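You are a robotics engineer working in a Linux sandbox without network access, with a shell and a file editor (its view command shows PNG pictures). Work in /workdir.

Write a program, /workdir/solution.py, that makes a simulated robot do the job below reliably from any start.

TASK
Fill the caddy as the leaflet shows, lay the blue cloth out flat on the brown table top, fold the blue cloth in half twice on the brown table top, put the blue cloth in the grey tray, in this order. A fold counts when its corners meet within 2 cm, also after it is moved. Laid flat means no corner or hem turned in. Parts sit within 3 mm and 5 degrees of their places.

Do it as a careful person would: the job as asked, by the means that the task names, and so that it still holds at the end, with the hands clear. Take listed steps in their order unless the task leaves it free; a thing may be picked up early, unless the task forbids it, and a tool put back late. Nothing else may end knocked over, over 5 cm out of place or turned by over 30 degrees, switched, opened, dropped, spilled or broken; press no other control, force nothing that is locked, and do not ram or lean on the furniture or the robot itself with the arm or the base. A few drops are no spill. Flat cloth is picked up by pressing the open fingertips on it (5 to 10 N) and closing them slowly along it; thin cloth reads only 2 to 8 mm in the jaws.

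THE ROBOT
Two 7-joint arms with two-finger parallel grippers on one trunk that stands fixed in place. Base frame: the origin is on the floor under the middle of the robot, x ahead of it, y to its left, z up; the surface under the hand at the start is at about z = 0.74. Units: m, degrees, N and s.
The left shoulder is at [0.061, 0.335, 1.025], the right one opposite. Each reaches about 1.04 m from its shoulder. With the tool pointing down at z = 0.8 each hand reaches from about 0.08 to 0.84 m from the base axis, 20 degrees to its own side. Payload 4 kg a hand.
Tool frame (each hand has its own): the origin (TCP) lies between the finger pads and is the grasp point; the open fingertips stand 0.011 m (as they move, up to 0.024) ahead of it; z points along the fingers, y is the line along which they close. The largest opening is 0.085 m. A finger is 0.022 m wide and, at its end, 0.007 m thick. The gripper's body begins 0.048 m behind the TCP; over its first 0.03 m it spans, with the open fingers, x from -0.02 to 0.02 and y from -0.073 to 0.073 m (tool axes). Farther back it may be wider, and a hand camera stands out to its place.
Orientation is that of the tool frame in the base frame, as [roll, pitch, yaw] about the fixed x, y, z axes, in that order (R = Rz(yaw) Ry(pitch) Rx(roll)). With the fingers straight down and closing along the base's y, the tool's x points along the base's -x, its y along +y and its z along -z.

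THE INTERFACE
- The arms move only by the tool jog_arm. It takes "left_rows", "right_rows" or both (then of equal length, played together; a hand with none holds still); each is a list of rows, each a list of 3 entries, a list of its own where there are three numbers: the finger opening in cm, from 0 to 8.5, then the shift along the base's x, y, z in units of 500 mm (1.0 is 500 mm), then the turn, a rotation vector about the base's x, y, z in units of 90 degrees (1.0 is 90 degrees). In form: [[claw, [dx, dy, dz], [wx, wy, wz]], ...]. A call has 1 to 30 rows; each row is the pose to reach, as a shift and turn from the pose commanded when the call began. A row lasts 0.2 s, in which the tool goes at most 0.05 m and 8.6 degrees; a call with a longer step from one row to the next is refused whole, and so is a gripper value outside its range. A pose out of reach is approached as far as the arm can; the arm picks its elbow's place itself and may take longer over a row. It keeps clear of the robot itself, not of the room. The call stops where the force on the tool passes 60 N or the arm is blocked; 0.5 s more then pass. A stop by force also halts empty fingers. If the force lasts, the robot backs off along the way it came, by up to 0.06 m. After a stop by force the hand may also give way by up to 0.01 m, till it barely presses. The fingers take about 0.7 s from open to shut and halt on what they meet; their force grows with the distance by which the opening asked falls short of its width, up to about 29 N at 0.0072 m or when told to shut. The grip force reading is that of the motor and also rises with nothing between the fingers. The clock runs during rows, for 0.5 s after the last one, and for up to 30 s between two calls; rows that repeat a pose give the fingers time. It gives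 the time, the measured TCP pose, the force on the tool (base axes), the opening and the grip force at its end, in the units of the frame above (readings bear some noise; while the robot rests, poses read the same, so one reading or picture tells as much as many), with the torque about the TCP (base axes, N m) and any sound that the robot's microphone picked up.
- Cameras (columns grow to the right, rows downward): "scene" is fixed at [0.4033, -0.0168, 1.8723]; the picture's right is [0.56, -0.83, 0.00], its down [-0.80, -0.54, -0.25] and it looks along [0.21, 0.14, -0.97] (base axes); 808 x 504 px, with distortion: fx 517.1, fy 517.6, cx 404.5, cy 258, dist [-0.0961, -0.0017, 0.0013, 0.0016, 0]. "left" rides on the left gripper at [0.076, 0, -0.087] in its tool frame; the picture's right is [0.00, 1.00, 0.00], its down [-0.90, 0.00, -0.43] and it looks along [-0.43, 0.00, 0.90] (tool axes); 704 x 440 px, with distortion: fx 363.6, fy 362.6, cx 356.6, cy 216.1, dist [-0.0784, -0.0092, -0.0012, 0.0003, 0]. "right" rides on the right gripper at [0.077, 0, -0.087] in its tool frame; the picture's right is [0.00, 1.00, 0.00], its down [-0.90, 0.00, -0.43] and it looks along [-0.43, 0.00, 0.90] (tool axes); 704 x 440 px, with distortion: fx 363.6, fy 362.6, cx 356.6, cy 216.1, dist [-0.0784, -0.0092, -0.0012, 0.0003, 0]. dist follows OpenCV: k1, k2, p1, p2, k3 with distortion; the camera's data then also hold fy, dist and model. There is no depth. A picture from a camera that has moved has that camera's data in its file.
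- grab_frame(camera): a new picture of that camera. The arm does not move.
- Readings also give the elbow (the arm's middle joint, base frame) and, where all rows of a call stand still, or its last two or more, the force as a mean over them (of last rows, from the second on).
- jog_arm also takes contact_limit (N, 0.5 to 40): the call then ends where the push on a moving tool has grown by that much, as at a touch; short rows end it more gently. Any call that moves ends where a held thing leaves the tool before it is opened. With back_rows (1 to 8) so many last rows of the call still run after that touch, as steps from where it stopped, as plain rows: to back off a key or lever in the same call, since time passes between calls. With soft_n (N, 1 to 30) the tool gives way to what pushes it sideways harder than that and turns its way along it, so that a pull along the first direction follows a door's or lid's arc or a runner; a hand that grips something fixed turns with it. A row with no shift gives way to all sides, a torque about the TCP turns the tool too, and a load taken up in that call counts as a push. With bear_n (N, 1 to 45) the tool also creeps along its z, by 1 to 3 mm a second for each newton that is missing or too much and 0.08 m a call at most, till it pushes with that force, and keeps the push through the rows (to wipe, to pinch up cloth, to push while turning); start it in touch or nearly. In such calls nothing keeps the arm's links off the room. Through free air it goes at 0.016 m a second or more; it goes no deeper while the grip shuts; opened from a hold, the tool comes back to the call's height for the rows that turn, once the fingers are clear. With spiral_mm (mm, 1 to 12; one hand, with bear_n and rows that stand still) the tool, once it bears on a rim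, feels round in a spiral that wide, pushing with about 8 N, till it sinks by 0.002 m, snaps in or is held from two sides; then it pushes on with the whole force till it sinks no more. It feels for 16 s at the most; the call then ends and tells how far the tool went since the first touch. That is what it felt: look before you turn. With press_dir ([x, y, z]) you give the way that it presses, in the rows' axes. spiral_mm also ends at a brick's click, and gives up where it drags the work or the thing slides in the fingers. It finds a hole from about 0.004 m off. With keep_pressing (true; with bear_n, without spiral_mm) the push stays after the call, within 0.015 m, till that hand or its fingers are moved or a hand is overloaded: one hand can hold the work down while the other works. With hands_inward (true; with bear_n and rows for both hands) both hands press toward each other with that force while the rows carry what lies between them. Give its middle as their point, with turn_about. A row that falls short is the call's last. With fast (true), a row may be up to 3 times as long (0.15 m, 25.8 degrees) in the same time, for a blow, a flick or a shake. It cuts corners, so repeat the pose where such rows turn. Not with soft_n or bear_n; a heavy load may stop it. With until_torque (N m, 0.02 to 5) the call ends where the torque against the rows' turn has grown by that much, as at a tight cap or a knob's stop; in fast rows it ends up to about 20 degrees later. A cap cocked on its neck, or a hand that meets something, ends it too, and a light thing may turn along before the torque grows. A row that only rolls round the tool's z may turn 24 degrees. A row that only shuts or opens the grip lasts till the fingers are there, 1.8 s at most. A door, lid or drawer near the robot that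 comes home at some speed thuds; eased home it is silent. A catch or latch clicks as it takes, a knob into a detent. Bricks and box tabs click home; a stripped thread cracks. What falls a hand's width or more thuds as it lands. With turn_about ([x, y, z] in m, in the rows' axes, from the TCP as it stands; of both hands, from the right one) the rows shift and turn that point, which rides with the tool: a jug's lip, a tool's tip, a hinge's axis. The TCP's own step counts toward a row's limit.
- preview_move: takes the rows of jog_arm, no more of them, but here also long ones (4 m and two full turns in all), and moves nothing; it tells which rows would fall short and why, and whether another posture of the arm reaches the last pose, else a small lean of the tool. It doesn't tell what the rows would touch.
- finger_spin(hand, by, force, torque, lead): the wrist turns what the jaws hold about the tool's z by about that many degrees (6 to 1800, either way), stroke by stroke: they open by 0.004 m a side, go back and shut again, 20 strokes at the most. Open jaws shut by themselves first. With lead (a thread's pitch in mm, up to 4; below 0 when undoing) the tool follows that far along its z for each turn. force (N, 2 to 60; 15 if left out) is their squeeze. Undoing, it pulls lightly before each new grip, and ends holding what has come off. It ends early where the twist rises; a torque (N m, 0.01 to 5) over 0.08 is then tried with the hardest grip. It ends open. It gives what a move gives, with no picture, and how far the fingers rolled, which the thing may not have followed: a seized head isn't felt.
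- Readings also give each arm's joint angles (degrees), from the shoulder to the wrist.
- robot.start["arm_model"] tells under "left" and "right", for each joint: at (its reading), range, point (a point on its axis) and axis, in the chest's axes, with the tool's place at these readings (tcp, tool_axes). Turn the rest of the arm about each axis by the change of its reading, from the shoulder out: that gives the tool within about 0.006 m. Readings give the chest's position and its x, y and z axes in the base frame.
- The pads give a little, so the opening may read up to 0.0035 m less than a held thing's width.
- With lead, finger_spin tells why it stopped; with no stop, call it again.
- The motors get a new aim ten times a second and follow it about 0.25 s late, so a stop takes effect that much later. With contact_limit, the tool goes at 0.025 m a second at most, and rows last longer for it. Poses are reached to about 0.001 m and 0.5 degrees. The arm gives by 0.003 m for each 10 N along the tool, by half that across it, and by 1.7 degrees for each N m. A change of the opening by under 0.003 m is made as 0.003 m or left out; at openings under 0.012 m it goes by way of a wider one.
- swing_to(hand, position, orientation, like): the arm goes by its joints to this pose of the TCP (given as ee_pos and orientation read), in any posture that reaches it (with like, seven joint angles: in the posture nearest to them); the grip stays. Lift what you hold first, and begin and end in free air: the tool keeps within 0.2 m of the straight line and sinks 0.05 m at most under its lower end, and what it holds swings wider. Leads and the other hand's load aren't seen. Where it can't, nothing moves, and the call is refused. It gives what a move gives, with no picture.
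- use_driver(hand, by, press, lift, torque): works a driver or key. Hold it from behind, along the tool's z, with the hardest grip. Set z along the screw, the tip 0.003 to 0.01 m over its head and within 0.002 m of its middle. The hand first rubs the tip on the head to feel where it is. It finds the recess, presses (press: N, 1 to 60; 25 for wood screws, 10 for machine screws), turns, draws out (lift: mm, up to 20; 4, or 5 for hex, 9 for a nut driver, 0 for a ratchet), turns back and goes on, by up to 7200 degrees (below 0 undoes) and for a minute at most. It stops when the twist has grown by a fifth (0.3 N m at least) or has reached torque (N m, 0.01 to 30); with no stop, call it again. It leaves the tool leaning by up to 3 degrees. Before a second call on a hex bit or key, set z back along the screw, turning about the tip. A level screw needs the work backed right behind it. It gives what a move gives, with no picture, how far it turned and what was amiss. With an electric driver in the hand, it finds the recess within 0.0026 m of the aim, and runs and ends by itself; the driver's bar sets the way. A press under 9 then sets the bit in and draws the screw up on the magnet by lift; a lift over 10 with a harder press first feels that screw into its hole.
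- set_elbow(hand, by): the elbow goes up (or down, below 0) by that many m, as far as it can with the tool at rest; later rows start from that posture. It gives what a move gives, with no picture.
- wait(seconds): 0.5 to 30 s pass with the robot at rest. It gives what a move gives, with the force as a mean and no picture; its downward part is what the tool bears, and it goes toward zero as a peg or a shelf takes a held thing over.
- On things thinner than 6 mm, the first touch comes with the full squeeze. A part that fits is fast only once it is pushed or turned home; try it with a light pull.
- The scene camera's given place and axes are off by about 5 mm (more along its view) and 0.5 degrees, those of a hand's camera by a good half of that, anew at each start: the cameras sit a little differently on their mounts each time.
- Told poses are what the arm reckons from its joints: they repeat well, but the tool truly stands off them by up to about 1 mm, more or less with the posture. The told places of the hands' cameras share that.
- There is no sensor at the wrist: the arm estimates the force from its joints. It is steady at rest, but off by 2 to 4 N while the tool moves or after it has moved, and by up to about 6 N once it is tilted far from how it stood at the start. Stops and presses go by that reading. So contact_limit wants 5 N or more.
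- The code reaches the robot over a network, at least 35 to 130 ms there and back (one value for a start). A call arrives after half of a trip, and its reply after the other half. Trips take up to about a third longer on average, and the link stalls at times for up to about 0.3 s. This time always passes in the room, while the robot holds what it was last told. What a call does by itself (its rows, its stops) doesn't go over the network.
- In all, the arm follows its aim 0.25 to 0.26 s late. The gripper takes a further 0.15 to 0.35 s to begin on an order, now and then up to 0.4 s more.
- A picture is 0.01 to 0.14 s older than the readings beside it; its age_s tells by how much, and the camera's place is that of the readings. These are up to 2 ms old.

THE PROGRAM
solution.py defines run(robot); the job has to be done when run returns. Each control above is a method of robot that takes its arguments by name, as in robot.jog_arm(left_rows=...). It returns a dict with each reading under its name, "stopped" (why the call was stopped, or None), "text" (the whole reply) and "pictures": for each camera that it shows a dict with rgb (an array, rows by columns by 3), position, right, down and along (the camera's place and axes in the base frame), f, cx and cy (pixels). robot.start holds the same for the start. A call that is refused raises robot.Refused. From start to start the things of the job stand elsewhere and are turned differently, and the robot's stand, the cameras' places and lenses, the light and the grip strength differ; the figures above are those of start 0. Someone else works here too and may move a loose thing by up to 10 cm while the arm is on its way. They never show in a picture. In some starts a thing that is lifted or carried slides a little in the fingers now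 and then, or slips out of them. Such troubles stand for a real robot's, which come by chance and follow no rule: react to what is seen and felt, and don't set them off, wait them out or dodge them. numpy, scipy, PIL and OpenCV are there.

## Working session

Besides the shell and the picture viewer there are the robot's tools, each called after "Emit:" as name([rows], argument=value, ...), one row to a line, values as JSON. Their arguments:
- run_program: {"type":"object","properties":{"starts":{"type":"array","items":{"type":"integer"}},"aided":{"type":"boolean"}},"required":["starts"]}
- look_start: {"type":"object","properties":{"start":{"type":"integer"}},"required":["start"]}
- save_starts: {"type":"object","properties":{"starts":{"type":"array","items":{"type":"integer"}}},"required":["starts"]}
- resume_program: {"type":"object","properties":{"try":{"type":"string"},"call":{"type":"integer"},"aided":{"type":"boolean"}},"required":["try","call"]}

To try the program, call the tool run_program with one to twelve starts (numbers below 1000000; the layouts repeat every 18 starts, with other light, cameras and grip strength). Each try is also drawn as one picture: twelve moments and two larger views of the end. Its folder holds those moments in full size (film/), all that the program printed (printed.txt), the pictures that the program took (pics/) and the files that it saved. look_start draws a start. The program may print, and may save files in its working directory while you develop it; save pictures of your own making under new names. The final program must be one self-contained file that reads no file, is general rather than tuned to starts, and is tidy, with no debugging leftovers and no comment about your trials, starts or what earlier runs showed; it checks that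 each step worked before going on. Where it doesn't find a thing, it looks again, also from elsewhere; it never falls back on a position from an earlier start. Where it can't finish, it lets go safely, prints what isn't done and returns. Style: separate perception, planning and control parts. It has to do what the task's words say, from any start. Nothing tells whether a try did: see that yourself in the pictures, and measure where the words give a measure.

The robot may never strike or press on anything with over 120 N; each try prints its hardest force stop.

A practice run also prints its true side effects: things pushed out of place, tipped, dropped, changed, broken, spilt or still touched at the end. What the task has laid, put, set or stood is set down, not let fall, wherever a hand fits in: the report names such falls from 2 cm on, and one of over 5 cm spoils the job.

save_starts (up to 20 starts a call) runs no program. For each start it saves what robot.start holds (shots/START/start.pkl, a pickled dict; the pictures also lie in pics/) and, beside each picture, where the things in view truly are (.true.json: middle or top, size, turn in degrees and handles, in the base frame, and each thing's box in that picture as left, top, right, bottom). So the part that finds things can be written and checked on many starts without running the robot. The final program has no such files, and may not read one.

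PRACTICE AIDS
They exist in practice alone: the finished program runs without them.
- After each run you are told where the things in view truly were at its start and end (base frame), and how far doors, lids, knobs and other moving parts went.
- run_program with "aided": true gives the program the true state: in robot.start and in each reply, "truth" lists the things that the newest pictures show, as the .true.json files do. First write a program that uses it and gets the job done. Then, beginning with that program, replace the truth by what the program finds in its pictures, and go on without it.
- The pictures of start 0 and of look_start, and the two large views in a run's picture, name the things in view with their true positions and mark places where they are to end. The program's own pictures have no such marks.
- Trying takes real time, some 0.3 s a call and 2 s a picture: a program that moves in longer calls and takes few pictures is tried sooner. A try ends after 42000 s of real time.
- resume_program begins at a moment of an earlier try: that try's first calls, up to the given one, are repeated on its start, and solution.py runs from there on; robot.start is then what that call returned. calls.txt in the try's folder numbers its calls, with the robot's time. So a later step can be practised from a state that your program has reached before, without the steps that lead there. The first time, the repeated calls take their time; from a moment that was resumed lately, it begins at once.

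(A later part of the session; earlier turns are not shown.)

View /workdir/tmp/a.png

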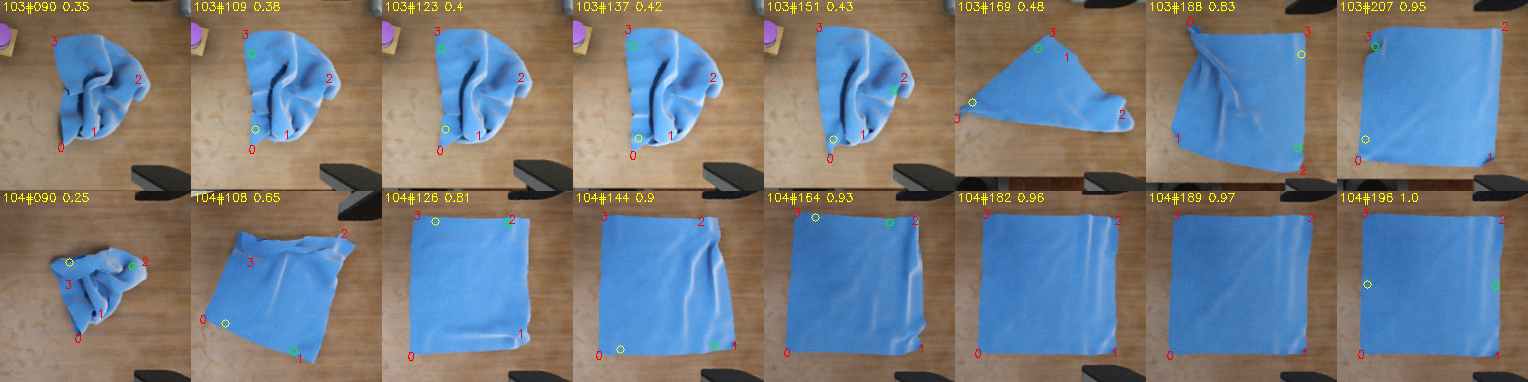

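View /workdir/tmp/b.png

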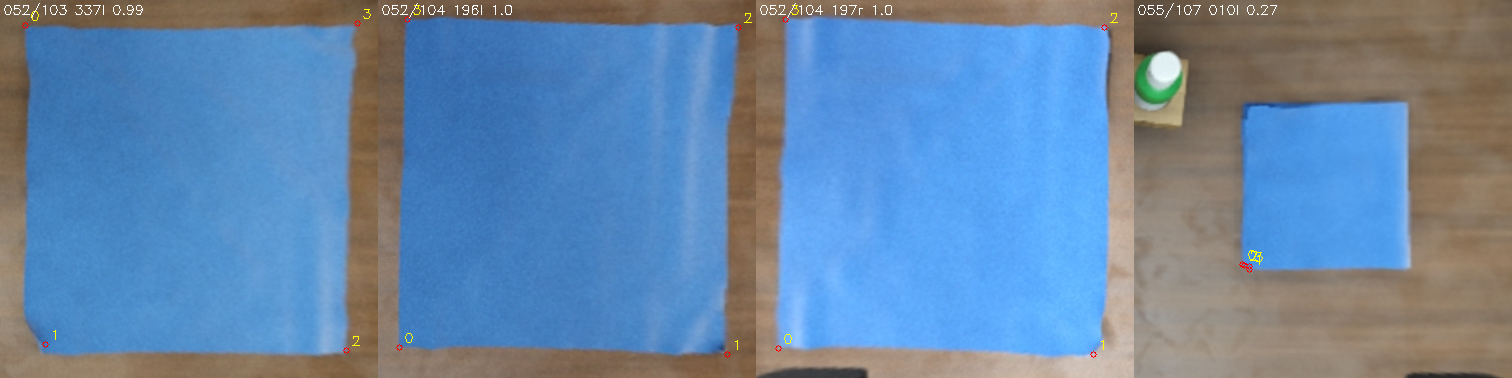

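```bash
cd /workdir; ls; wc -l src/*.py; cat dev/mk.sh; ls runs | tail -8
```

```text
__pycache__
dev
pics
runs
shots
solution.py
src
start0
tmp
   36 src/00_head.py
   95 src/10_geom.py
  237 src/20_view.py
  215 src/22_parts.py
   45 src/24_table.py
  159 src/26_cloth.py
   90 src/40_reach.py
   78 src/42_plan_caddy.py
   76 src/44_plan_table.py
  202 src/46_plan_cloth.py
  168 src/60_control.py
  171 src/80_caddy_job.py
   40 src/82_tray_job.py
  226 src/86_cloth_job.py
   62 src/90_run.py
 1900 total
#!/bin/sh
# mk.sh NAME... : dev build; without truth it is the plain program
cd /workdir; F=""; for n in "$@"; do F="$F dev/$n.py"; done
cat src/*.py dev/hook.py dev/xl.py $F dev/tail.py > tmp/full.py; python3 dev/names.py tmp/full.py
cat dev/hook.py dev/xl.py $F dev/tail.py > tmp/devpart.py
python3 - <<'P'
import glob
s=''.join(open(f).read() for f in sorted(glob.glob('src/*.py')))
open('solution.py','w').write(s+'\n\nDEV = '+repr(open('tmp/devpart.py').read())+'''
plain_run = run


def run(robot):
    if "truth" not in robot.start:
        return plain_run(robot)
    globals()["run"] = plain_run
    exec(DEV, globals())
    globals()["run"](robot)
''')
P
052_start104
052_start105
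052_start106
052_start107
053_start107
054_start107
055_start107
056_start107
```

```bash
cd /workdir; cat src/46_plan_cloth.py src/44_plan_table.py
```

```text
# ---------------------------------------------------------------- planning: the cloth

FULL_DROP, HALF_DROP = CLOTH - 0.02, CLOTH / 2 - 0.02    # how far cloth hangs below the fingertips
TO_LIP = CLOTH / 4 - 0.02                                # from the twice folded cloth's middle to the fingers that draw it
HEM_INSET = 0.013                                        # how far inside the hems the first fold is pinched


@dataclass(frozen=True, eq=False)
class Hold:
    """How the hands take the cloth and lay it down. pinches are their poses when they take it, from this opening
    and with this push, sliding toward each other by slack and along by drift. When they lay it, they have these yaws,
    line is the bearing from the right hand to the left, and way is the bearing in which they draw it."""
    pinches: dict
    yaws: dict
    line: float
    way: float
    jaws: float = 3.8
    push: float = 8.0
    slack: float = 0.0
    drift: tuple = (0.0, 0.0, 0.0)

    def poses(self, middle, width, z):
        """Two hands lean only about the line between them, so that their wrists stay apart."""
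        lean = direction(self.line - 90) if len(self.yaws) == 2 else None
        return {h: turned_pose(h, at(middle + SIDE[h] * width / 2 * direction(self.line), z), yaw, lean) for h, yaw in self.yaws.items()}


def point_pinch(tip):
    """The spot and the bearing of a ridge along a tip's middle, far enough in for both fingers to stand on cloth."""
    inset = np.clip(0.026 / math.tan(math.radians(min(tip.angle, 90) / 2)) - 0.011, 0.019, 0.034)
    return tip.xy + inset * tip.inward, bearing(tip.inward)


def hem_pinch(cloth, tip, toward):
    """The spot and the bearing of a ridge square to the hem that leads from a tip toward another, or None if none does."""
    way = unit(toward - tip.xy)
    first, second = (cloth.edge_near(tip.xy + along * way) for along in (0.012, 0.06))
    if tip.angle < 64 or norm(second - tip.xy - 0.06 * way) > 0.02 or way @ tip.inward < 0.3:
        return None
    hem = unit(second - first)
    across = leftward(hem) * np.sign(leftward(way) @ tip.inward)
    along = 0.028 + 0.011 / math.tan(math.radians(min(tip.angle, 90)))
    return cloth.edge_near(tip.xy + along * hem) + 0.011 * across, bearing(across)


def tip_cost(tip, let_go, missed):
    """Low for a tip that is likely a true corner. What was let go of last is less so than what hung from it."""
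    cost = max(0.0, tip.angle - 105) / 40 + (0.0 if tip.clean else max(0.1, (tip.angle - 50) / 60)) + max(0.0, tip.gap - 0.012) * 50
    cost += 0.3 * any(norm(tip.xy - xy) < 0.07 for xy in let_go)
    return cost + 0.5 * sum(norm(tip.xy - xy) < 0.05 for xy in missed)


def corner_holds(tips, cloth, posts):
    """The ways to take these two tips, one in each hand, each with its cost."""
    for (left, right), flips in itertools.product(itertools.permutations(tips), itertools.product((0, 180), repeat=2)):
        line = nearest_angle(bearing(left.xy - right.xy), 90)
        if abs(line - 90) > 115:
            continue
        outward = 1.0 if ((left.xy + right.xy) / 2 - cloth.middle) @ direction(line - 90) > 0 else -1.0
        pinches, yaws, cost = {}, {}, abs(line - 90) / 180
        for hand, tip, other, flip in zip(HANDS, (left, right), (right, left), flips):
            by_hem = hem_pinch(cloth, tip, other.xy) if cloth.share > HEAPED else None
            spot, ridge = by_hem or point_pinch(tip)
            pinches[hand] = tool_pose(hand, at(spot, TOUCH), ridge + flip)
            carried = pinches[hand].yaw + 90 - line
            yaws[hand] = nearest_angle(bearing([-outward, 0 if by_hem else -SIDE[hand]]) + flip, carried)
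            laid = turned_pose(hand, [0.48 + 0.13 * outward, SIDE[hand] * 0.12 - 0.12, TOUCH], yaws[hand])
            askew = abs(nearest_angle(pinches[hand].yaw - ridge - flip, 0)) + abs(laid.yaw - yaws[hand])
            cost += askew / 30 + ((yaws[hand] - carried) / 100) ** 2 + norm(pinches[hand].lean) / 12 + flip / 1800
        gap = gap_between_hands(*pinches.values())
        if gap > 0.03 and all(gap_to_posts(p, 4, posts) > 0.006 for p in pinches.values()):
            yield cost, Hold(pinches, yaws, 90.0, 90 - 90 * outward, slack=min(0.016, (gap - 0.03) / 2))


def way_cost(cloth, hold):
    """Drawn away from the robot, the cloth comes up over the table's edge, which turns its hem out.
    A heap is better drawn the other way, so that its true corners lie ready for that."""
    return 0.25 * (hold.way != 0) if cloth.share > HEAPED else 0.1 * (hold.way == 0)


def plan_spreading(cloth, posts, let_go, missed):
    """The hold most likely to have two neighbouring corners, or None."""
    options = []
    for a, b in itertools.combinations(cloth.tips, 2):
        apart = norm(a.xy - b.xy)
        if 0.12 < apart < 1.5 * CLOTH:
            cost = 4 * abs(CLOTH - apart) + 0.8 * (apart > CLOTH + 0.03)
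            cost += min(0.4, 10 * cloth.swerve(a.xy, b.xy)) if cloth.share > HEAPED else 0.0
            cost += tip_cost(a, let_go, missed) + tip_cost(b, let_go, missed)
            options += [(cost + 0.3 * effort + way_cost(cloth, hold), hold) for effort, hold in corner_holds((a, b), cloth, posts)]
    return min(options, key=lambda option: option[0], default=(0, None))[1]


def plan_trailing(cloth, posts, let_go, missed):
    """The right hand alone on one tip, to draw the cloth out along the table. None if no tip can be taken."""
    options = []
    for tip, flip in itertools.product(cloth.tips, (0, 180)):
        spot, ridge = point_pinch(tip)
        pinch = tool_pose("right", at(spot, TOUCH), ridge + flip)
        askew = abs(nearest_angle(pinch.yaw - ridge - flip, 0))
        if gap_to_posts(pinch, 4, posts) > 0.006:
            cost = tip_cost(tip, let_go, missed) + askew / 60 + norm(pinch.lean) / 30
            options.append((cost, Hold({"right": pinch}, {"right": -90.0 - flip}, 0.0, 90.0)))
    return min(options, key=lambda option: option[0], default=(0, None))[1]


def fingertip_pose(hand, xy, way, posts):
    """Shut fingers on this spot, set to push this way, with the camera on the side that suits better."""
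    poses = [tool_pose(hand, at(xy, TOUCH), bearing(way) + turn) for turn in (90, -90)]
    return max(poses, key=lambda pose: min(gap_to_posts(pose, 0, posts), 0.03) - abs(pose.yaw - free_yaw(hand, xy)) / 10000)


def plan_pull(ends, by, posts):
    """Fingertips set inside these two points of the outline, and their slides away from each other."""
    ends = sorted(ends, key=lambda xy: -xy[1])
    out = {h: SIDE[h] * unit(ends[0] - ends[1]) for h in HANDS}
    return {h: fingertip_pose(h, xy - 0.04 * out[h], out[h], posts) for h, xy in zip(HANDS, ends)}, {h: by * out[h] for h in HANDS}


def plan_first_fold(cloth, aside):
    """The hands take the middles of the left and the right hem, with their cameras between them."""
    left, right = (cloth.edge_near(sum(cloth.side_toward(angle)) / 2) for angle in (90, 270))
    along = unit(left - right)
    pinches = {h: tool_pose(h, at(xy - SIDE[h] * HEM_INSET * along + aside * leftward(along), TOUCH), bearing(SIDE[h] * along))
               for h, xy in zip(HANDS, (left, right))}
    return Hold(pinches, {"left": -270.0, "right": -90.0}, 90.0, 0.0)


def plan_fold_place(area, posts):
    """Where the middle of the first fold is to lie: with room for the tray on its right, and the left hand clear of the posts."""
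    x, half = area.near + 0.23, CLOTH / 2 - HEM_INSET
    best = min(max(0.0, area.right + TRAY + LOADING_GAP + 0.04), area.left - 0.04 - half)
    passes = np.linspace(area.edge, x, 12)
    return np.array([x, next((y for y in np.arange(best, best - 0.04, -0.004) if all(
        gap_to_posts(Pose(at([k, y + half], TOUCH), -270.0), 2, posts) > 0.012 for k in passes)), best - 0.04)])


def swinging_path(start, other_end, sweep):
    """One end of the first fold goes round its middle, low and over the hems, so that its half rolls over onto the other."""
    middle, arm = (start.xy + other_end) / 2, (start.xy - other_end) / 2
    path = []
    for share in np.linspace(0, 1, 15)[1:]:
        z = 0.006 + 0.034 * min(1, 10 * share, 10 * (1 - share))
        xy = middle + math.sqrt(arm @ arm - z * z) * direction(bearing(arm) - share * sweep)
        path.append(turned_pose("right", at(xy, TOUCH + z), start.yaw - share * sweep))
    return path


def plan_carrying(cloth, bite):
    """The right hand's pinch round the middle of the last fold. The inner finger stays, bite inside the fold;
    the outer one turns the fold up against it."""
    a, b = cloth.side_toward(270)
    out, jaws = -leftward(unit(b - a)), bite + 0.014
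    pinch = tool_pose("right", at(cloth.edge_near((a + b) / 2) + (jaws / 2 - bite) * out, TOUCH), bearing(out) - 90)
    return Hold({"right": pinch}, {"right": pinch.yaw}, 0.0, bearing(out), jaws=100 * jaws, push=6.0, drift=at(-jaws / 2 * out, 0))


def loading_stations(start, tray, way):
    """The (middle, z) along which the folded cloth is drawn over the rim and onto the tray's floor."""
    out = direction(nearest_angle(tray.yaw, way, 90))
    rim, end, floor = tray.xy - TRAY / 2 * out, tray.xy + TO_LIP * out, TOUCH + TRAY_FLOOR - TABLE
    return [(0.7 * start + 0.3 * rim, TOUCH + 0.035), (rim, TOUCH + 0.045), (rim + 0.06 * out, TOUCH + 0.036),
            (end - 0.03 * out, floor + 0.012), (end, floor + 0.004)]


def carrying_path(hold, start, middle, width, z):
    """From the hands' poses straight up, then across and round with the cloth hanging between them."""
    span = start.get("left", start["right"]).xy - start["right"].xy
    first_middle, first_line = start["right"].xy + span / 2, nearest_angle(bearing(span), hold.line)
    end = hold.poses(middle, width, z)
    path = {h: [] for h in start}
    for share, height in ((0, 0.25), (0.02, 0.6), (0.1, 0.92), (0.3, 1), (0.55, 1), (0.8, 1), (1, 1)):
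        centre = first_middle + share * (middle - first_middle)
        for h in start:
            xy = centre + SIDE[h] * width / 2 * direction(first_line + share * (hold.line - first_line))
            path[h].append(turned_pose(h, at(xy, TOUCH + height * (z - TOUCH)), start[h].yaw + share * (end[h].yaw - start[h].yaw)))
    return path


def draping_stations(end, way, drop):
    """The (middle, z) down and along which a cloth that hangs so far trails out flat behind the hands."""
    return [(end - back * direction(way), TOUCH + z) for back, z in
            ((drop + 0.07, drop + 0.02), (drop + 0.045, drop - 0.005), (drop - 0.005, drop - 0.04), (0.045, 0.017), (0, 0.004))]


def edge_stations(end, edge, drop):
    """As draping_stations, but the hem goes down before the table's edge and is drawn up over it, so that it can't tuck under."""
    low = max(0.04, drop - 0.13)
    return [(np.array([x, end[1]]), TOUCH + z) for x, z in
            ((edge - 0.022, drop + 0.02), (edge - 0.022, low), (edge + 0.03, 0.02 + low / 2), (edge + 0.1, 0.03),
             (end[0] - 0.045, 0.017), (end[0], 0.004))]


def paths_through(hold, stations, width):
    poses = [hold.poses(middle, width, z) for middle, z in stations]
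    return {h: [p[h] for p in poses] for h in hold.yaws}


def cloth_view_poses(xy):
    return {h: tool_pose(h, at([xy[0], xy[1] + SIDE[h] * 0.13], 1.06), -90 * SIDE[h]) for h in HANDS}


# ---------------------------------------------------------------- planning: room on the table

SURVEYS = ((0.53, (0.56, 0.34, 0.12)), (0.45, (0.14, 0.3, 0.46, 0.62)), (0.62, (0.52, 0.38, 0.24, 0.12)))
RESTING = {h: tool_pose(h, [0.45, 0.38 * SIDE[h], 1.05], -180 + 60 * SIDE[h]) for h in HANDS}
WORK_DEPTH = 0.345
LOADING_GAP = 0.045         # room for a finger between the folded cloth and the tray


@dataclass(frozen=True)
class WorkArea:
    """The bare stretch of table on which the cloth is worked: the x of the table's edge, and the y of its sides."""
    edge: float
    right: float
    left: float

    @property
    def near(self):
        return max(self.edge + 0.022, 0.33)

    def middle(self, width):
        """Where to lay a cloth of this width, with room for the hands beside it."""
        low, high = self.right + width / 2 + 0.045, self.left - width / 2 - 0.1
        return np.array([self.near + 0.155, np.clip(0.0, low, high) if low < high else (2 * low + high) / 3])


def obstacles(bare, grid, caddy, tray, cloth):
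    """The cells that are not free, once the tray and the cloth are left out."""
    taken = (bare < 1) & (np.abs(tray.local(grid.xy)).max(2) > TRAY / 2 + 0.022)
    under_cloth = np.zeros(grid.shape, np.uint8)
    cv2.fillPoly(under_cloth, [np.int32((cloth.outline - grid.low) / grid.pitch)[:, ::-1]], 1)
    taken &= ndimage.distance_transform_edt(under_cloth == 0) * grid.pitch > 0.03
    labels, _ = ndimage.label(taken)
    taken &= np.bincount(labels.ravel())[labels] >= 4
    return taken | np.all(np.abs(caddy.local(grid.xy)) < CADDY_SIZE / 2, 2)


def plan_work_area(taken, grid, edge):
    """The widest free strip along the table's near edge."""
    x, y = grid.xy[:, 0, 0] - WorkArea(edge, 0, 0).near, grid.xy[0, :, 1]
    free = largest_patch(~taken[(x > 0.005) & (x < CLOTH + 0.03)].any(0))
    return WorkArea(edge, float(y[free].min()), float(y[free].max()))


def plan_parking(taken, grid, area, tray):
    """A place for the tray beyond the work area, with the most room round it and near its own."""
    x = area.near + WORK_DEPTH + TRAY / 2
    room = ndimage.distance_transform_cdt(~taken, "chessboard")[round((x - grid.low[0]) / grid.pitch)] * grid.pitch
    y = grid.xy[0, :, 1]
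    return Placed(np.array([x, y[np.argmax(np.minimum(room, TRAY / 2 + 0.04) - 0.15 * np.abs(y - tray.xy[1]))]]), 0.0)


def plan_loading(cloth, parked):
    """The tray's way from its parking place round the folded cloth, to stand square beside its last fold."""
    a, b = cloth.side_toward(270)
    out = -leftward(unit(b - a))
    goal = Placed((a + b) / 2 + (TRAY / 2 + LOADING_GAP) * out, nearest_angle(bearing(out), 0, 90))
    return [Placed(np.array([min(parked.xy[0], b[0] + TRAY / 2 + 0.04), goal.xy[1]]), goal.yaw), goal]


def free_spot(bare, grid, near, room=0.075):
    """A bare place with this much room round it, as close to near as there is one."""
    clearance = np.minimum(ndimage.distance_transform_edt(bare > 0) * grid.pitch, room)
    best = np.argmax(clearance - 0.1 * np.linalg.norm(grid.xy - near, axis=2))
    return grid.xy.reshape(-1, 2)[best]


def rim_pose(tray):
    """The right hand astride the middle of the tray's near rim."""
    return tool_pose("right", at(tray.point([-TRAY / 2 + 0.002, 0]), TRAY_RIM + 0.009), tray.yaw - 270)


def tray_view_poses(tray):
    x = min(tray.xy[0] - 0.04, 0.62)
    return [tool_pose("right", [x, tray.xy[1] + aside, 1.07], yaw) for aside, yaw in ((0.1, -90), (-0.1, -270))]
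```

```bash
cd /workdir; cat src/86_cloth_job.py
```

```text
# ---------------------------------------------------------------- the job: the cloth

class ClothHands:
    """The single moves with the cloth: looking at it, pinching it up, laying it and letting it go."""

    def __init__(self, arms, eyes, area, whereabouts):
        self.arms, self.eyes, self.area = arms, eyes, area
        self.whereabouts = np.asarray(whereabouts, float)

    def look(self):
        cloth = None
        for _ in range(4):
            self.arms.travel(cloth_view_poses(self.whereabouts), OPEN, over=0.9)
            cloth = find_cloth([self.eyes.look(h) for h in HANDS], self.whereabouts)
            self.whereabouts = cloth.middle if cloth else self.eyes.search("cloth", lambda seen: find_heap(seen, TABLE_GRID))
            if cloth and cloth.whole:
                break
        if cloth is None:
            raise Trouble("the cloth is not to be seen")
        return cloth

    def held(self):
        return [h for h in HANDS if self.arms.jaws[h] == 0 and self.arms.opening(h) > 0.0011]

    def span(self):
        return self.arms.pose("left").xy - self.arms.pose("right").xy

    def come_down(self, poses, jaws):
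        self.arms.travel(RESTING | {h: p.at_height(0.81) for h, p in poses.items()}, jaws, over=0.89)
        self.arms.follow({h: [p.shifted(0.004 * UP)] for h, p in poses.items()}, step=0.015)

    def slide(self, poses, slides):
        """Presses the shut fingertips on the cloth and draws it along."""
        self.come_down(poses, 0.0)
        self.arms.bear(slides, np.zeros(6), 4.0)
        self.arms.rise(poses, 0.03)

    def closing_slides(self, hold):
        return {h: hold.drift - SIDE[h] * hold.slack * at(unit(self.span()), 0) for h in hold.pinches}

    def take(self, hold):
        """Presses the open fingertips on the cloth and closes them along it. Returns the hands that have it."""
        self.come_down(hold.pinches, hold.jaws)
        self.arms.bear(self.closing_slides(hold), np.linspace(hold.jaws, 0, round(hold.jaws) + 1), hold.push)
        self.arms.follow({h: [self.arms.pose(h).shifted(z * UP) for z in (0.001, 0.002, 0.003, 0.014)] for h in hold.pinches})
        return self.held()

    def smooth_out(self, slides, jaws=4.0):
        """Sets the pinches down and draws them flat by opening the fingers on them."""
        self.arms.follow({h: [self.arms.pose(h).at_height(TOUCH + 0.004)] for h in slides}, step=0.012)
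        self.arms.bear(slides, np.linspace(0, jaws, 4), 5.0)
        self.arms.rise(slides, 0.05)

    def undo(self, hold):
        self.smooth_out({h: -slide for h, slide in self.closing_slides(hold).items()}, hold.jaws)

    def release(self, hands, jaws=1.8):
        self.arms.set_jaws(hands, jaws)
        self.arms.rise(hands, 0.05)

    def lift(self, hold, middle, z, width):
        paths = carrying_path(hold, {h: self.arms.pose(h) for h in hold.pinches}, middle, width, z)
        if self.arms.follow(paths):
            self.check_grip(hold)
            self.arms.go({h: path[-1:] for h, path in paths.items()})

    def check_grip(self, hold):
        if len(self.held()) < len(hold.pinches):
            raise Trouble("it slipped out of the fingers")

    def stretch(self, most=0.43):
        """Draws the hands apart till the cloth between them is taut. Returns their spacing, eased."""
        room = (most - norm(self.span())) / 2 * unit(self.span())
        goals = {h: self.arms.pose(h).shifted(SIDE[h] * room) for h in HANDS}
        self.arms.follow({h: [turned_pose(h, goal.pos, goal.yaw)] for h, goal in goals.items()}, step=0.003, contact_limit=5)
        return norm(self.span()) - 0.006

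    def lay(self, hold, stations, width, behind):
        """Draws the cloth through the stations, till its middle lies so far behind the hands."""
        self.check_grip(hold)
        self.arms.follow(paths_through(hold, stations[:1], width), step=0.03)
        self.check_grip(hold)
        self.arms.go(paths_through(hold, stations[1:], width), step=0.025)
        self.whereabouts = stations[-1][0] - behind * direction(hold.way)

    def set_down(self):
        """After a mishap: lays what is still held toward the middle of the work area."""
        holding = self.held()
        for hand in set(HANDS) - set(holding):
            self.arms.follow({hand: [self.arms.pose(hand).at_height(max(0.9, self.arms.pose(hand).pos[2])), RESTING[hand]]})
        if holding:
            self.whereabouts = self.area.middle(CLOTH)
            along = 0.08 * direction(90 * SIDE[holding[0]] if len(holding) == 1 else 0)
            for goal, z in ((self.whereabouts - along, self.arms.pose(holding[0]).pos[2]), (self.whereabouts + along, TOUCH + 0.012)):
                poses = {h: self.arms.pose(h) for h in holding}
                shift = goal - np.mean([pose.xy for pose in poses.values()], 0)
                self.arms.follow({h: [turned_pose(h, at(pose.xy + shift, z), pose.yaw)] for h, pose in poses.items()}, step=0.025)
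            self.release(holding, 4.0)


class Spreading:
    """Brings the cloth from any state to lying flat and square."""

    PASSES = 13

    def __init__(self, hands, posts):
        self.hands, self.area, self.posts = hands, hands.area, posts
        self.let_go, self.missed, self.poor, self.nearly = [], [], 0, 0

    def lay_flat(self):
        for _ in range(self.PASSES):
            cloth = self.hands.look()
            try:
                if lies_open(cloth):
                    cloth = self.square_up(cloth)
                    if lies_flat(cloth, 0.003 * min(self.nearly, 2)):
                        return cloth
                    self.nearly += 1
                self.hang_anew(cloth)
            except Trouble as trouble:
                print(f"cloth: {trouble}; looking again")
                self.hands.set_down()
        raise Trouble("the cloth does not come to lie flat")

    def square_up(self, cloth):
        """Draws the wrinkles out along both diagonals, then pulls on the shorter one till they are equal."""
        cloth = self.pull(cloth, np.argmax(cloth.diagonals), 0.01)
        for count in range(5):
            excess = np.ptp(cloth.diagonals)
            if not lies_open(cloth) or (count and excess < 0.005):
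                break
            cloth = self.pull(cloth, np.argmin(cloth.diagonals), 0.004 + excess / 2.7)
        return cloth

    def pull(self, cloth, diagonal, by):
        self.hands.slide(*plan_pull([corner.xy for corner in cloth.corners[diagonal::2]], min(by, 0.028), self.posts))
        return self.hands.look()

    def hang_anew(self, cloth):
        self.poor = self.poor + 1 if cloth.share < 0.5 else 0
        hold = plan_spreading(cloth, self.posts, self.let_go, self.missed) if self.poor % 5 < 4 else None
        hold = hold or plan_trailing(cloth, self.posts, self.let_go, self.missed)
        if hold is None:
            raise Trouble("no corner of it can be taken")
        got = self.hands.take(hold)
        if len(got) < len(hold.pinches):
            self.missed += [pinch.xy for h, pinch in hold.pinches.items() if h not in got]
            self.poor = max(0, self.poor - 1)
            self.hands.undo(hold)
            return
        (self.hang_and_lay if len(got) == 2 else self.draw_out)(hold)
        self.let_go, self.missed = [self.hands.arms.pose(h).xy for h in got], []

    def hang_and_lay(self, hold):
        width = max(0.185, norm(self.hands.span()) - 0.006)
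        self.hands.lift(hold, self.area.middle(CLOTH + 0.05), TOUCH + FULL_DROP + 0.02, width)
        width, way = self.hands.stretch(), direction(hold.way)
        drop, ahead = (FULL_DROP, 0.13) if width < CLOTH - 0.015 else (0.19, 0.04)
        end = self.area.middle(width + 0.07) + ahead * way
        stations = draping_stations(end, hold.way, drop) if hold.way else edge_stations(end, self.area.edge, drop)
        self.hands.lay(hold, stations, width, ahead)
        self.hands.undo(hold)

    def draw_out(self, hold):
        stations = draping_stations(np.array([self.area.middle(CLOTH)[0], self.area.left - 0.075]), hold.way, 0.36)
        self.hands.lift(hold, *stations[0], 0.0)
        self.hands.lay(hold, stations, 0.0, 0.16)
        self.hands.smooth_out({"right": 0.015 * direction(hold.way)})


class Folding:
    """Folds the flat cloth twice and puts it in the tray."""

    BITES = (0.024, 0.03, 0.036)
    SWEEP = 185.0

    def __init__(self, hands, tray, posts):
        self.hands, self.arms, self.tray, self.posts = hands, hands.arms, tray, posts

    def fold_twice(self, cloth):
        self.fold_once(cloth)
        other_end = self.arms.pose("left").xy
        self.hands.release(["left"])
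        self.arms.travel({"left": RESTING["left"]}, OPEN, over=0.95)
        self.swing_over(other_end)
        self.hands.release(["right"])
        self.hands.whereabouts = other_end - [0.05, 0.06]
        cloth = self.hands.look()
        if not lies_folded(cloth, 2):
            raise Trouble("its corners don't meet")
        return cloth

    def fold_once(self, cloth):
        """Lifts the cloth along its middle and lays it down doubled. The hands keep the fold's ends."""
        hold = self.take(plan_first_fold(self.hands.look() if aside else cloth, aside) for aside in (0, 0.004, -0.004))
        width = norm(self.hands.span())
        stations = edge_stations(plan_fold_place(self.hands.area, self.posts), self.hands.area.edge, HALF_DROP)
        self.hands.lift(hold, np.array([cloth.middle[0], stations[0][0][1]]), stations[0][1], width)
        self.hands.lay(hold, stations, width, 0.05)

    def swing_over(self, other_end):
        self.arms.go({"right": swinging_path(self.arms.pose("right"), other_end, self.SWEEP)}, step=0.025)

    def into_tray(self, cloth):
        self.tray.slide_to(*plan_loading(cloth, self.tray.place))
        hold = self.take(plan_carrying(self.hands.look(), bite) for bite in self.BITES)
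        self.hands.lay(hold, loading_stations(self.arms.pose("right").xy, self.tray.place, hold.way), 0.0, TO_LIP)
        self.hands.release(["right"])
        self.check_in_tray()
        self.tray.slide_to(self.tray.home)
        self.check_in_tray()

    def check_in_tray(self):
        self.hands.whereabouts = self.tray.place.xy
        cloth = self.hands.look()
        if not lies_folded(cloth, 2) or np.abs(self.tray.place.local(cloth.outline)).max() > TRAY / 2:
            raise Trouble("it doesn't lie folded inside the tray")

    def take(self, holds):
        """The first of these holds with which each hand has a tight ridge."""
        for hold in holds:
            got = self.hands.take(hold)
            if len(got) == len(hold.pinches) and max(map(self.arms.opening, got)) < 0.012:
                return hold
            self.hands.undo(hold)
        raise Trouble("it can't be pinched up")
```

```bash
cd /workdir; cat src/90_run.py src/82_tray_job.py src/60_control.py
```

```text
# ---------------------------------------------------------------- the job

STEPS = ("fill the caddy", "lay the cloth flat", "fold it twice", "put it in the tray")


class Job:
    """Works through the steps, and counts each once it is seen to be done."""

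    ATTEMPTS = 5

    def __init__(self, arms):
        self.arms, self.eyes, self.done = arms, Eyes(arms), 0

    def do(self):
        caddy = CaddyWork(self.arms, self.eyes)
        self.arms.unwind([h for h in HANDS if self.arms.is_wound(h)])
        views = self.eyes.survey()
        self.arms.travel({"right": RESTING["right"]})
        caddy.fill(views)
        self.done = 1
        tray, parking, hands = self.survey_table(caddy.caddy)
        for attempt in range(1, self.ATTEMPTS + 1):
            try:
                tray.slide_to(parking)
                return self.do_cloth(hands, tray, caddy.posts() + caddy_posts(caddy.caddy))
            except Trouble as trouble:
                hands.set_down()
                if attempt == self.ATTEMPTS:
                    raise
                print(f"cloth: {trouble}; spreading it anew")

    def survey_table(self, caddy):
        """The tray, a place for it out of the cloth's way, and the hands for the cloth."""
        views = self.eyes.survey()
        tray = TrayWork(self.arms, self.eyes, views)
        heap = self.eyes.search("cloth", lambda seen: find_heap(seen, TABLE_GRID), views=views)
        bare = bare_table(views, TABLE_GRID)
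        clear = np.minimum(bare, bare_table(views, TABLE_GRID, TABLE + 0.012))
        taken = obstacles(clear, TABLE_GRID, caddy, tray.place, find_cloth(views, heap))
        area = plan_work_area(taken, TABLE_GRID, near_edge(bare, TABLE_GRID))
        return tray, plan_parking(taken, TABLE_GRID, area, tray.place), ClothHands(self.arms, self.eyes, area, heap)

    def do_cloth(self, hands, tray, posts):
        self.done = 1
        cloth = Spreading(hands, posts).lay_flat()
        self.done = 2
        folding = Folding(hands, tray, posts)
        cloth = folding.fold_twice(cloth)
        self.done = 3
        folding.into_tray(cloth)
        self.done = 4


def run(robot):
    arms = Arms(robot)
    job = Job(arms)
    try:
        job.do()
    except (Trouble, robot.Refused) as trouble:
        print(f"not done: {', '.join(STEPS[job.done:])} ({trouble})")
        arms.let_go()
    arms.follow({h: [within_reach(h, arms.pose(h).at_height(1.0))] for h in HANDS})
# ---------------------------------------------------------------- the job: the tray

class TrayWork:
    """Slides the tray by its near rim: out of the cloth's way, and back to its own place."""

    def __init__(self, arms, eyes, views):
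        self.arms, self.eyes = arms, eyes
        self.home = self.place = eyes.search("tray", lambda seen: find_tray(seen, TABLE_GRID), views=views)

    def look(self):
        grid = Grid(self.place.xy - 0.3, self.place.xy + 0.3, 0.002)
        views = []
        for pose in tray_view_poses(self.place):
            self.arms.travel({"right": pose}, OPEN, over=0.95)
            views.append(self.eyes.look("right"))
        self.place = find_tray(views, grid) or self.eyes.search("tray", lambda seen: find_tray(seen, TABLE_GRID))

    def is_at(self, goal):
        return norm(self.place.xy - goal.xy) < 0.015 and abs(nearest_angle(self.place.yaw - goal.yaw, 0, 90)) < 6

    def slide_to(self, *places):
        """Slides it through these places to the last one."""
        self.arms.travel({"left": RESTING["left"]}, over=0.95)
        for _ in range(4):
            self.look()
            if self.is_at(places[-1]):
                return
            start = rim_pose(self.place)
            path = [rim_pose(Placed(place.xy, nearest_angle(place.yaw, self.place.yaw, 90))) for place in places]
            self.arms.travel({"right": start.at_height(0.82)}, 3.2, over=0.9)
            if not self.arms.follow({"right": [start]}, step=0.015, contact_limit=8):
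                self.arms.set_jaws(["right"], 0.0)
                if self.arms.opening("right") > 0.0012:
                    self.arms.follow({"right": path}, step=0.025, turn=4)
                    self.place, places = places[-1], places[-1:]
                self.arms.set_jaws(["right"], 2.0)
            self.arms.go({"right": [self.arms.pose("right").at_height(0.84)]})
        raise Trouble("the tray won't slide to its place")


# ---------------------------------------------------------------- control

class Arms:
    """Moves both arms along poses and keeps their latest readings."""

    def __init__(self, robot):
        self.robot = robot
        self.reading = robot.start
        self.jaws = {h: min(OPEN, 100 * self.opening(h)) if self.opening(h) > 0.012 else 0.0 for h in HANDS}

    def pose(self, hand):
        pos = self.reading[hand + "_ee_pos"]
        rotation = Rotation.from_euler("xyz", self.reading[hand + "_orientation"], degrees=True)
        last_joint = self.reading[hand + "_joint angles"][6]
        return pose_of(pos, rotation, free_yaw(hand, pos) + (last_joint if hand == "right" else -last_joint))

    def opening(self, hand):
        return self.reading[hand + "_opening"]

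    def holds(self, hand):
        return self.opening(hand) - self.jaws[hand] / 100 > 0.0011

    def force(self, hand):
        return np.array(self.reading[hand + "_force"])

    def jog(self, rows, **options):
        """One call; rows gives each hand's (pose, jaws) row by row. Returns why it stopped."""
        arguments = {}
        for hand, steps in rows.items():
            now = self.pose(hand)
            back = now.rotation.inv()
            arguments[hand + "_rows"] = [[float(jaws), ((pose.pos - now.pos) / 0.5).tolist(),
                                          ((pose.rotation * back).as_rotvec(degrees=True) / 90).tolist()]
                                         for pose, jaws in steps]
            self.jaws[hand] = steps[-1][1]
        self.reading = self.robot.jog_arm(**arguments, **options)
        return self.reading["stopped"]

    def follow(self, paths, jaws=None, step=0.04, turn=8.0, hold=0, **options):
        """Takes the hands through their waypoints in step with each other. Returns why it stopped."""
        jaws = {h: self.jaws[h] if jaws is None else jaws for h in paths}
        legs = max(map(len, paths.values()))
        paths = {h: [self.pose(h), *p] + [p[-1]] * (legs - len(p)) for h, p in paths.items()}
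        rows = {h: [] for h in paths}
        for i in range(legs):
            length = max(max(norm(p[i + 1].pos - p[i].pos) / step, p[i].turn_to(p[i + 1]) / turn) for p in paths.values())
            count = math.ceil(max(length, 1e-6 * (i == 0)))
            for h, p in paths.items():
                rows[h] += [p[i].toward(p[i + 1], (k + 1) / count) for k in range(count)]
        rows = {h: r + r[-1:] * hold for h, r in rows.items()}
        total, done = max(map(len, rows.values())), 0
        while done < total:
            end = min(total, done + 30)
            for h, r in rows.items():
                now = self.pose(h)
                end = next((k for k in range(done + 1, end) if now.turn_to(r[k]) > 170), end)
            stopped = self.jog({h: [(p, jaws[h]) for p in r[done:end]] for h, r in rows.items()}, **options)
            if stopped:
                return stopped
            for h, r in rows.items():
                if norm(r[end - 1].pos - self.pose(h).pos) > 0.012 or r[end - 1].turn_to(self.pose(h)) > 5:
                    return f"the {h} arm fell short"
            done = end
        return None

    def go(self, paths, **options):
        """As follow, for moves that have to arrive."""
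        stopped = self.follow(paths, **options)
        if stopped:
            raise Trouble(stopped)

    def set_jaws(self, hands, jaws):
        self.jog({h: [(self.pose(h), jaws)] for h in hands})

    def travel(self, goals, jaws=None, over=0.0):
        """A quick move through free air, first up to the height over. If an arm falls short, both begin anew."""
        for last_try in (False, True):
            paths = travel_paths({h: self.pose(h) for h in goals}, goals, over)
            stopped = self.follow(paths, jaws=jaws, step=0.08, turn=20, fast=True, hold=1)
            if not stopped:
                return
            if last_try or "fell short" not in stopped:
                raise Trouble(stopped)
            self.unwind(HANDS)

    def is_wound(self, hand):
        """Whether the shoulder is turned to the back, where it soon meets its stop."""
        swivel, tilt = self.reading[hand + "_joint angles"][:2]
        return tilt < 0 or abs(swivel) > 110

    def unwind(self, hands):
        """Lifts these hands and swings them to their resting places with the elbows up and ahead."""
        for hand in hands:
            if self.pose(hand).pos[2] < 0.95:
                self.follow({hand: [within_reach(hand, self.pose(hand).at_height(0.97))]})
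        for hand in sorted(hands, key=lambda h: norm(self.pose(h).xy - RESTING[h].xy)):
            self.reading = self.robot.swing_to(hand=hand, position=RESTING[hand].pos.tolist(), like=EASY_JOINTS,
                                               orientation=RESTING[hand].rotation.as_euler("xyz", degrees=True).tolist())

    def let_go(self):
        """Sets down whatever the hands hold, and lifts them clear."""
        for hand in HANDS:
            if self.holds(hand):
                self.follow({hand: [self.pose(hand).at_height(TOUCH)]}, step=0.02, contact_limit=6)
            if self.pose(hand).pos[2] < 0.89:
                self.set_jaws([hand], min(OPEN, max(self.jaws[hand], 100 * self.opening(hand) + 1.0, 3.0)))
                self.follow({hand: [self.pose(hand).at_height(0.9)]})
        self.set_jaws(HANDS, OPEN)

    def lower(self, hand, pose, step=0.004):
        """Moves gently toward the pose till something is touched. Returns how far above it the hand stopped."""
        stopped = self.follow({hand: [pose]}, step=step, contact_limit=5.5)
        if stopped and "left the tool" in stopped:
            raise Trouble(stopped)
        return self.pose(hand).pos[2] - pose.pos[2]

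    def bear(self, slides, openings, push):
        """Presses the fingertips down, then goes through these openings while each hand slides so far."""
        openings = [openings[0]] * 2 + list(openings)
        shares = [0.0] * 2 + list(np.linspace(0, 1, len(openings) - 2))
        # A hair's shift from row to row keeps the rows from waiting for the fingers.
        self.jog({h: [(self.pose(h).shifted(share * np.asarray(slide)).shifted([0.00015 * (k % 2)]), jaws)
                      for k, (share, jaws) in enumerate(zip(shares, openings))] for h, slide in slides.items()}, bear_n=push)

    def rise(self, hands, by):
        return self.follow({h: [self.pose(h).shifted([0, 0, by])] for h in hands}, step=0.025)


class Eyes:
    """Takes pictures with the hands' cameras."""

    def __init__(self, arms):
        self.arms = arms
        self.mounts = {h: None for h in HANDS}

    def picture(self, hand):
        return self.arms.robot.grab_frame(camera=hand)["pictures"][hand]

    def view(self, hand, picture):
        mount = self.mounts[hand]
        return View(picture, np.zeros(6) if mount is None else mount, self.arms.opening(hand))

    def look(self, hand):
        return self.view(hand, self.picture(hand))

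    def survey(self, hands=HANDS, attempt=0):
        """Views of the whole table from high up; each attempt looks from elsewhere.
        The first one with open fingers also finds how the cameras sit."""
        x, ys = SURVEYS[attempt % len(SURVEYS)]
        pictures = {h: [] for h in hands}
        for y in ys:
            self.arms.travel({h: tool_pose(h, [x, SIDE[h] * y, 1.07], -90 * SIDE[h]) for h in hands}, over=1.04)
            for h in hands:
                pictures[h].append(self.picture(h))
        for h in hands:
            if self.mounts[h] is None and self.arms.jaws[h] == OPEN:
                self.mounts[h] = find_mount(pictures[h], self.arms.pose(h), self.arms.opening(h))
        return [self.view(h, picture) for h in hands for picture in pictures[h]]

    def search(self, what, find, hands=HANDS, views=None):
        """What find makes of a survey, looking again from elsewhere till it finds something."""
        for attempt in range(len(SURVEYS)):
            found = find(self.survey(hands, attempt) if attempt or not views else views)
            if found is not None:
                return found
        raise Trouble(f"the {what} is not to be seen")
```

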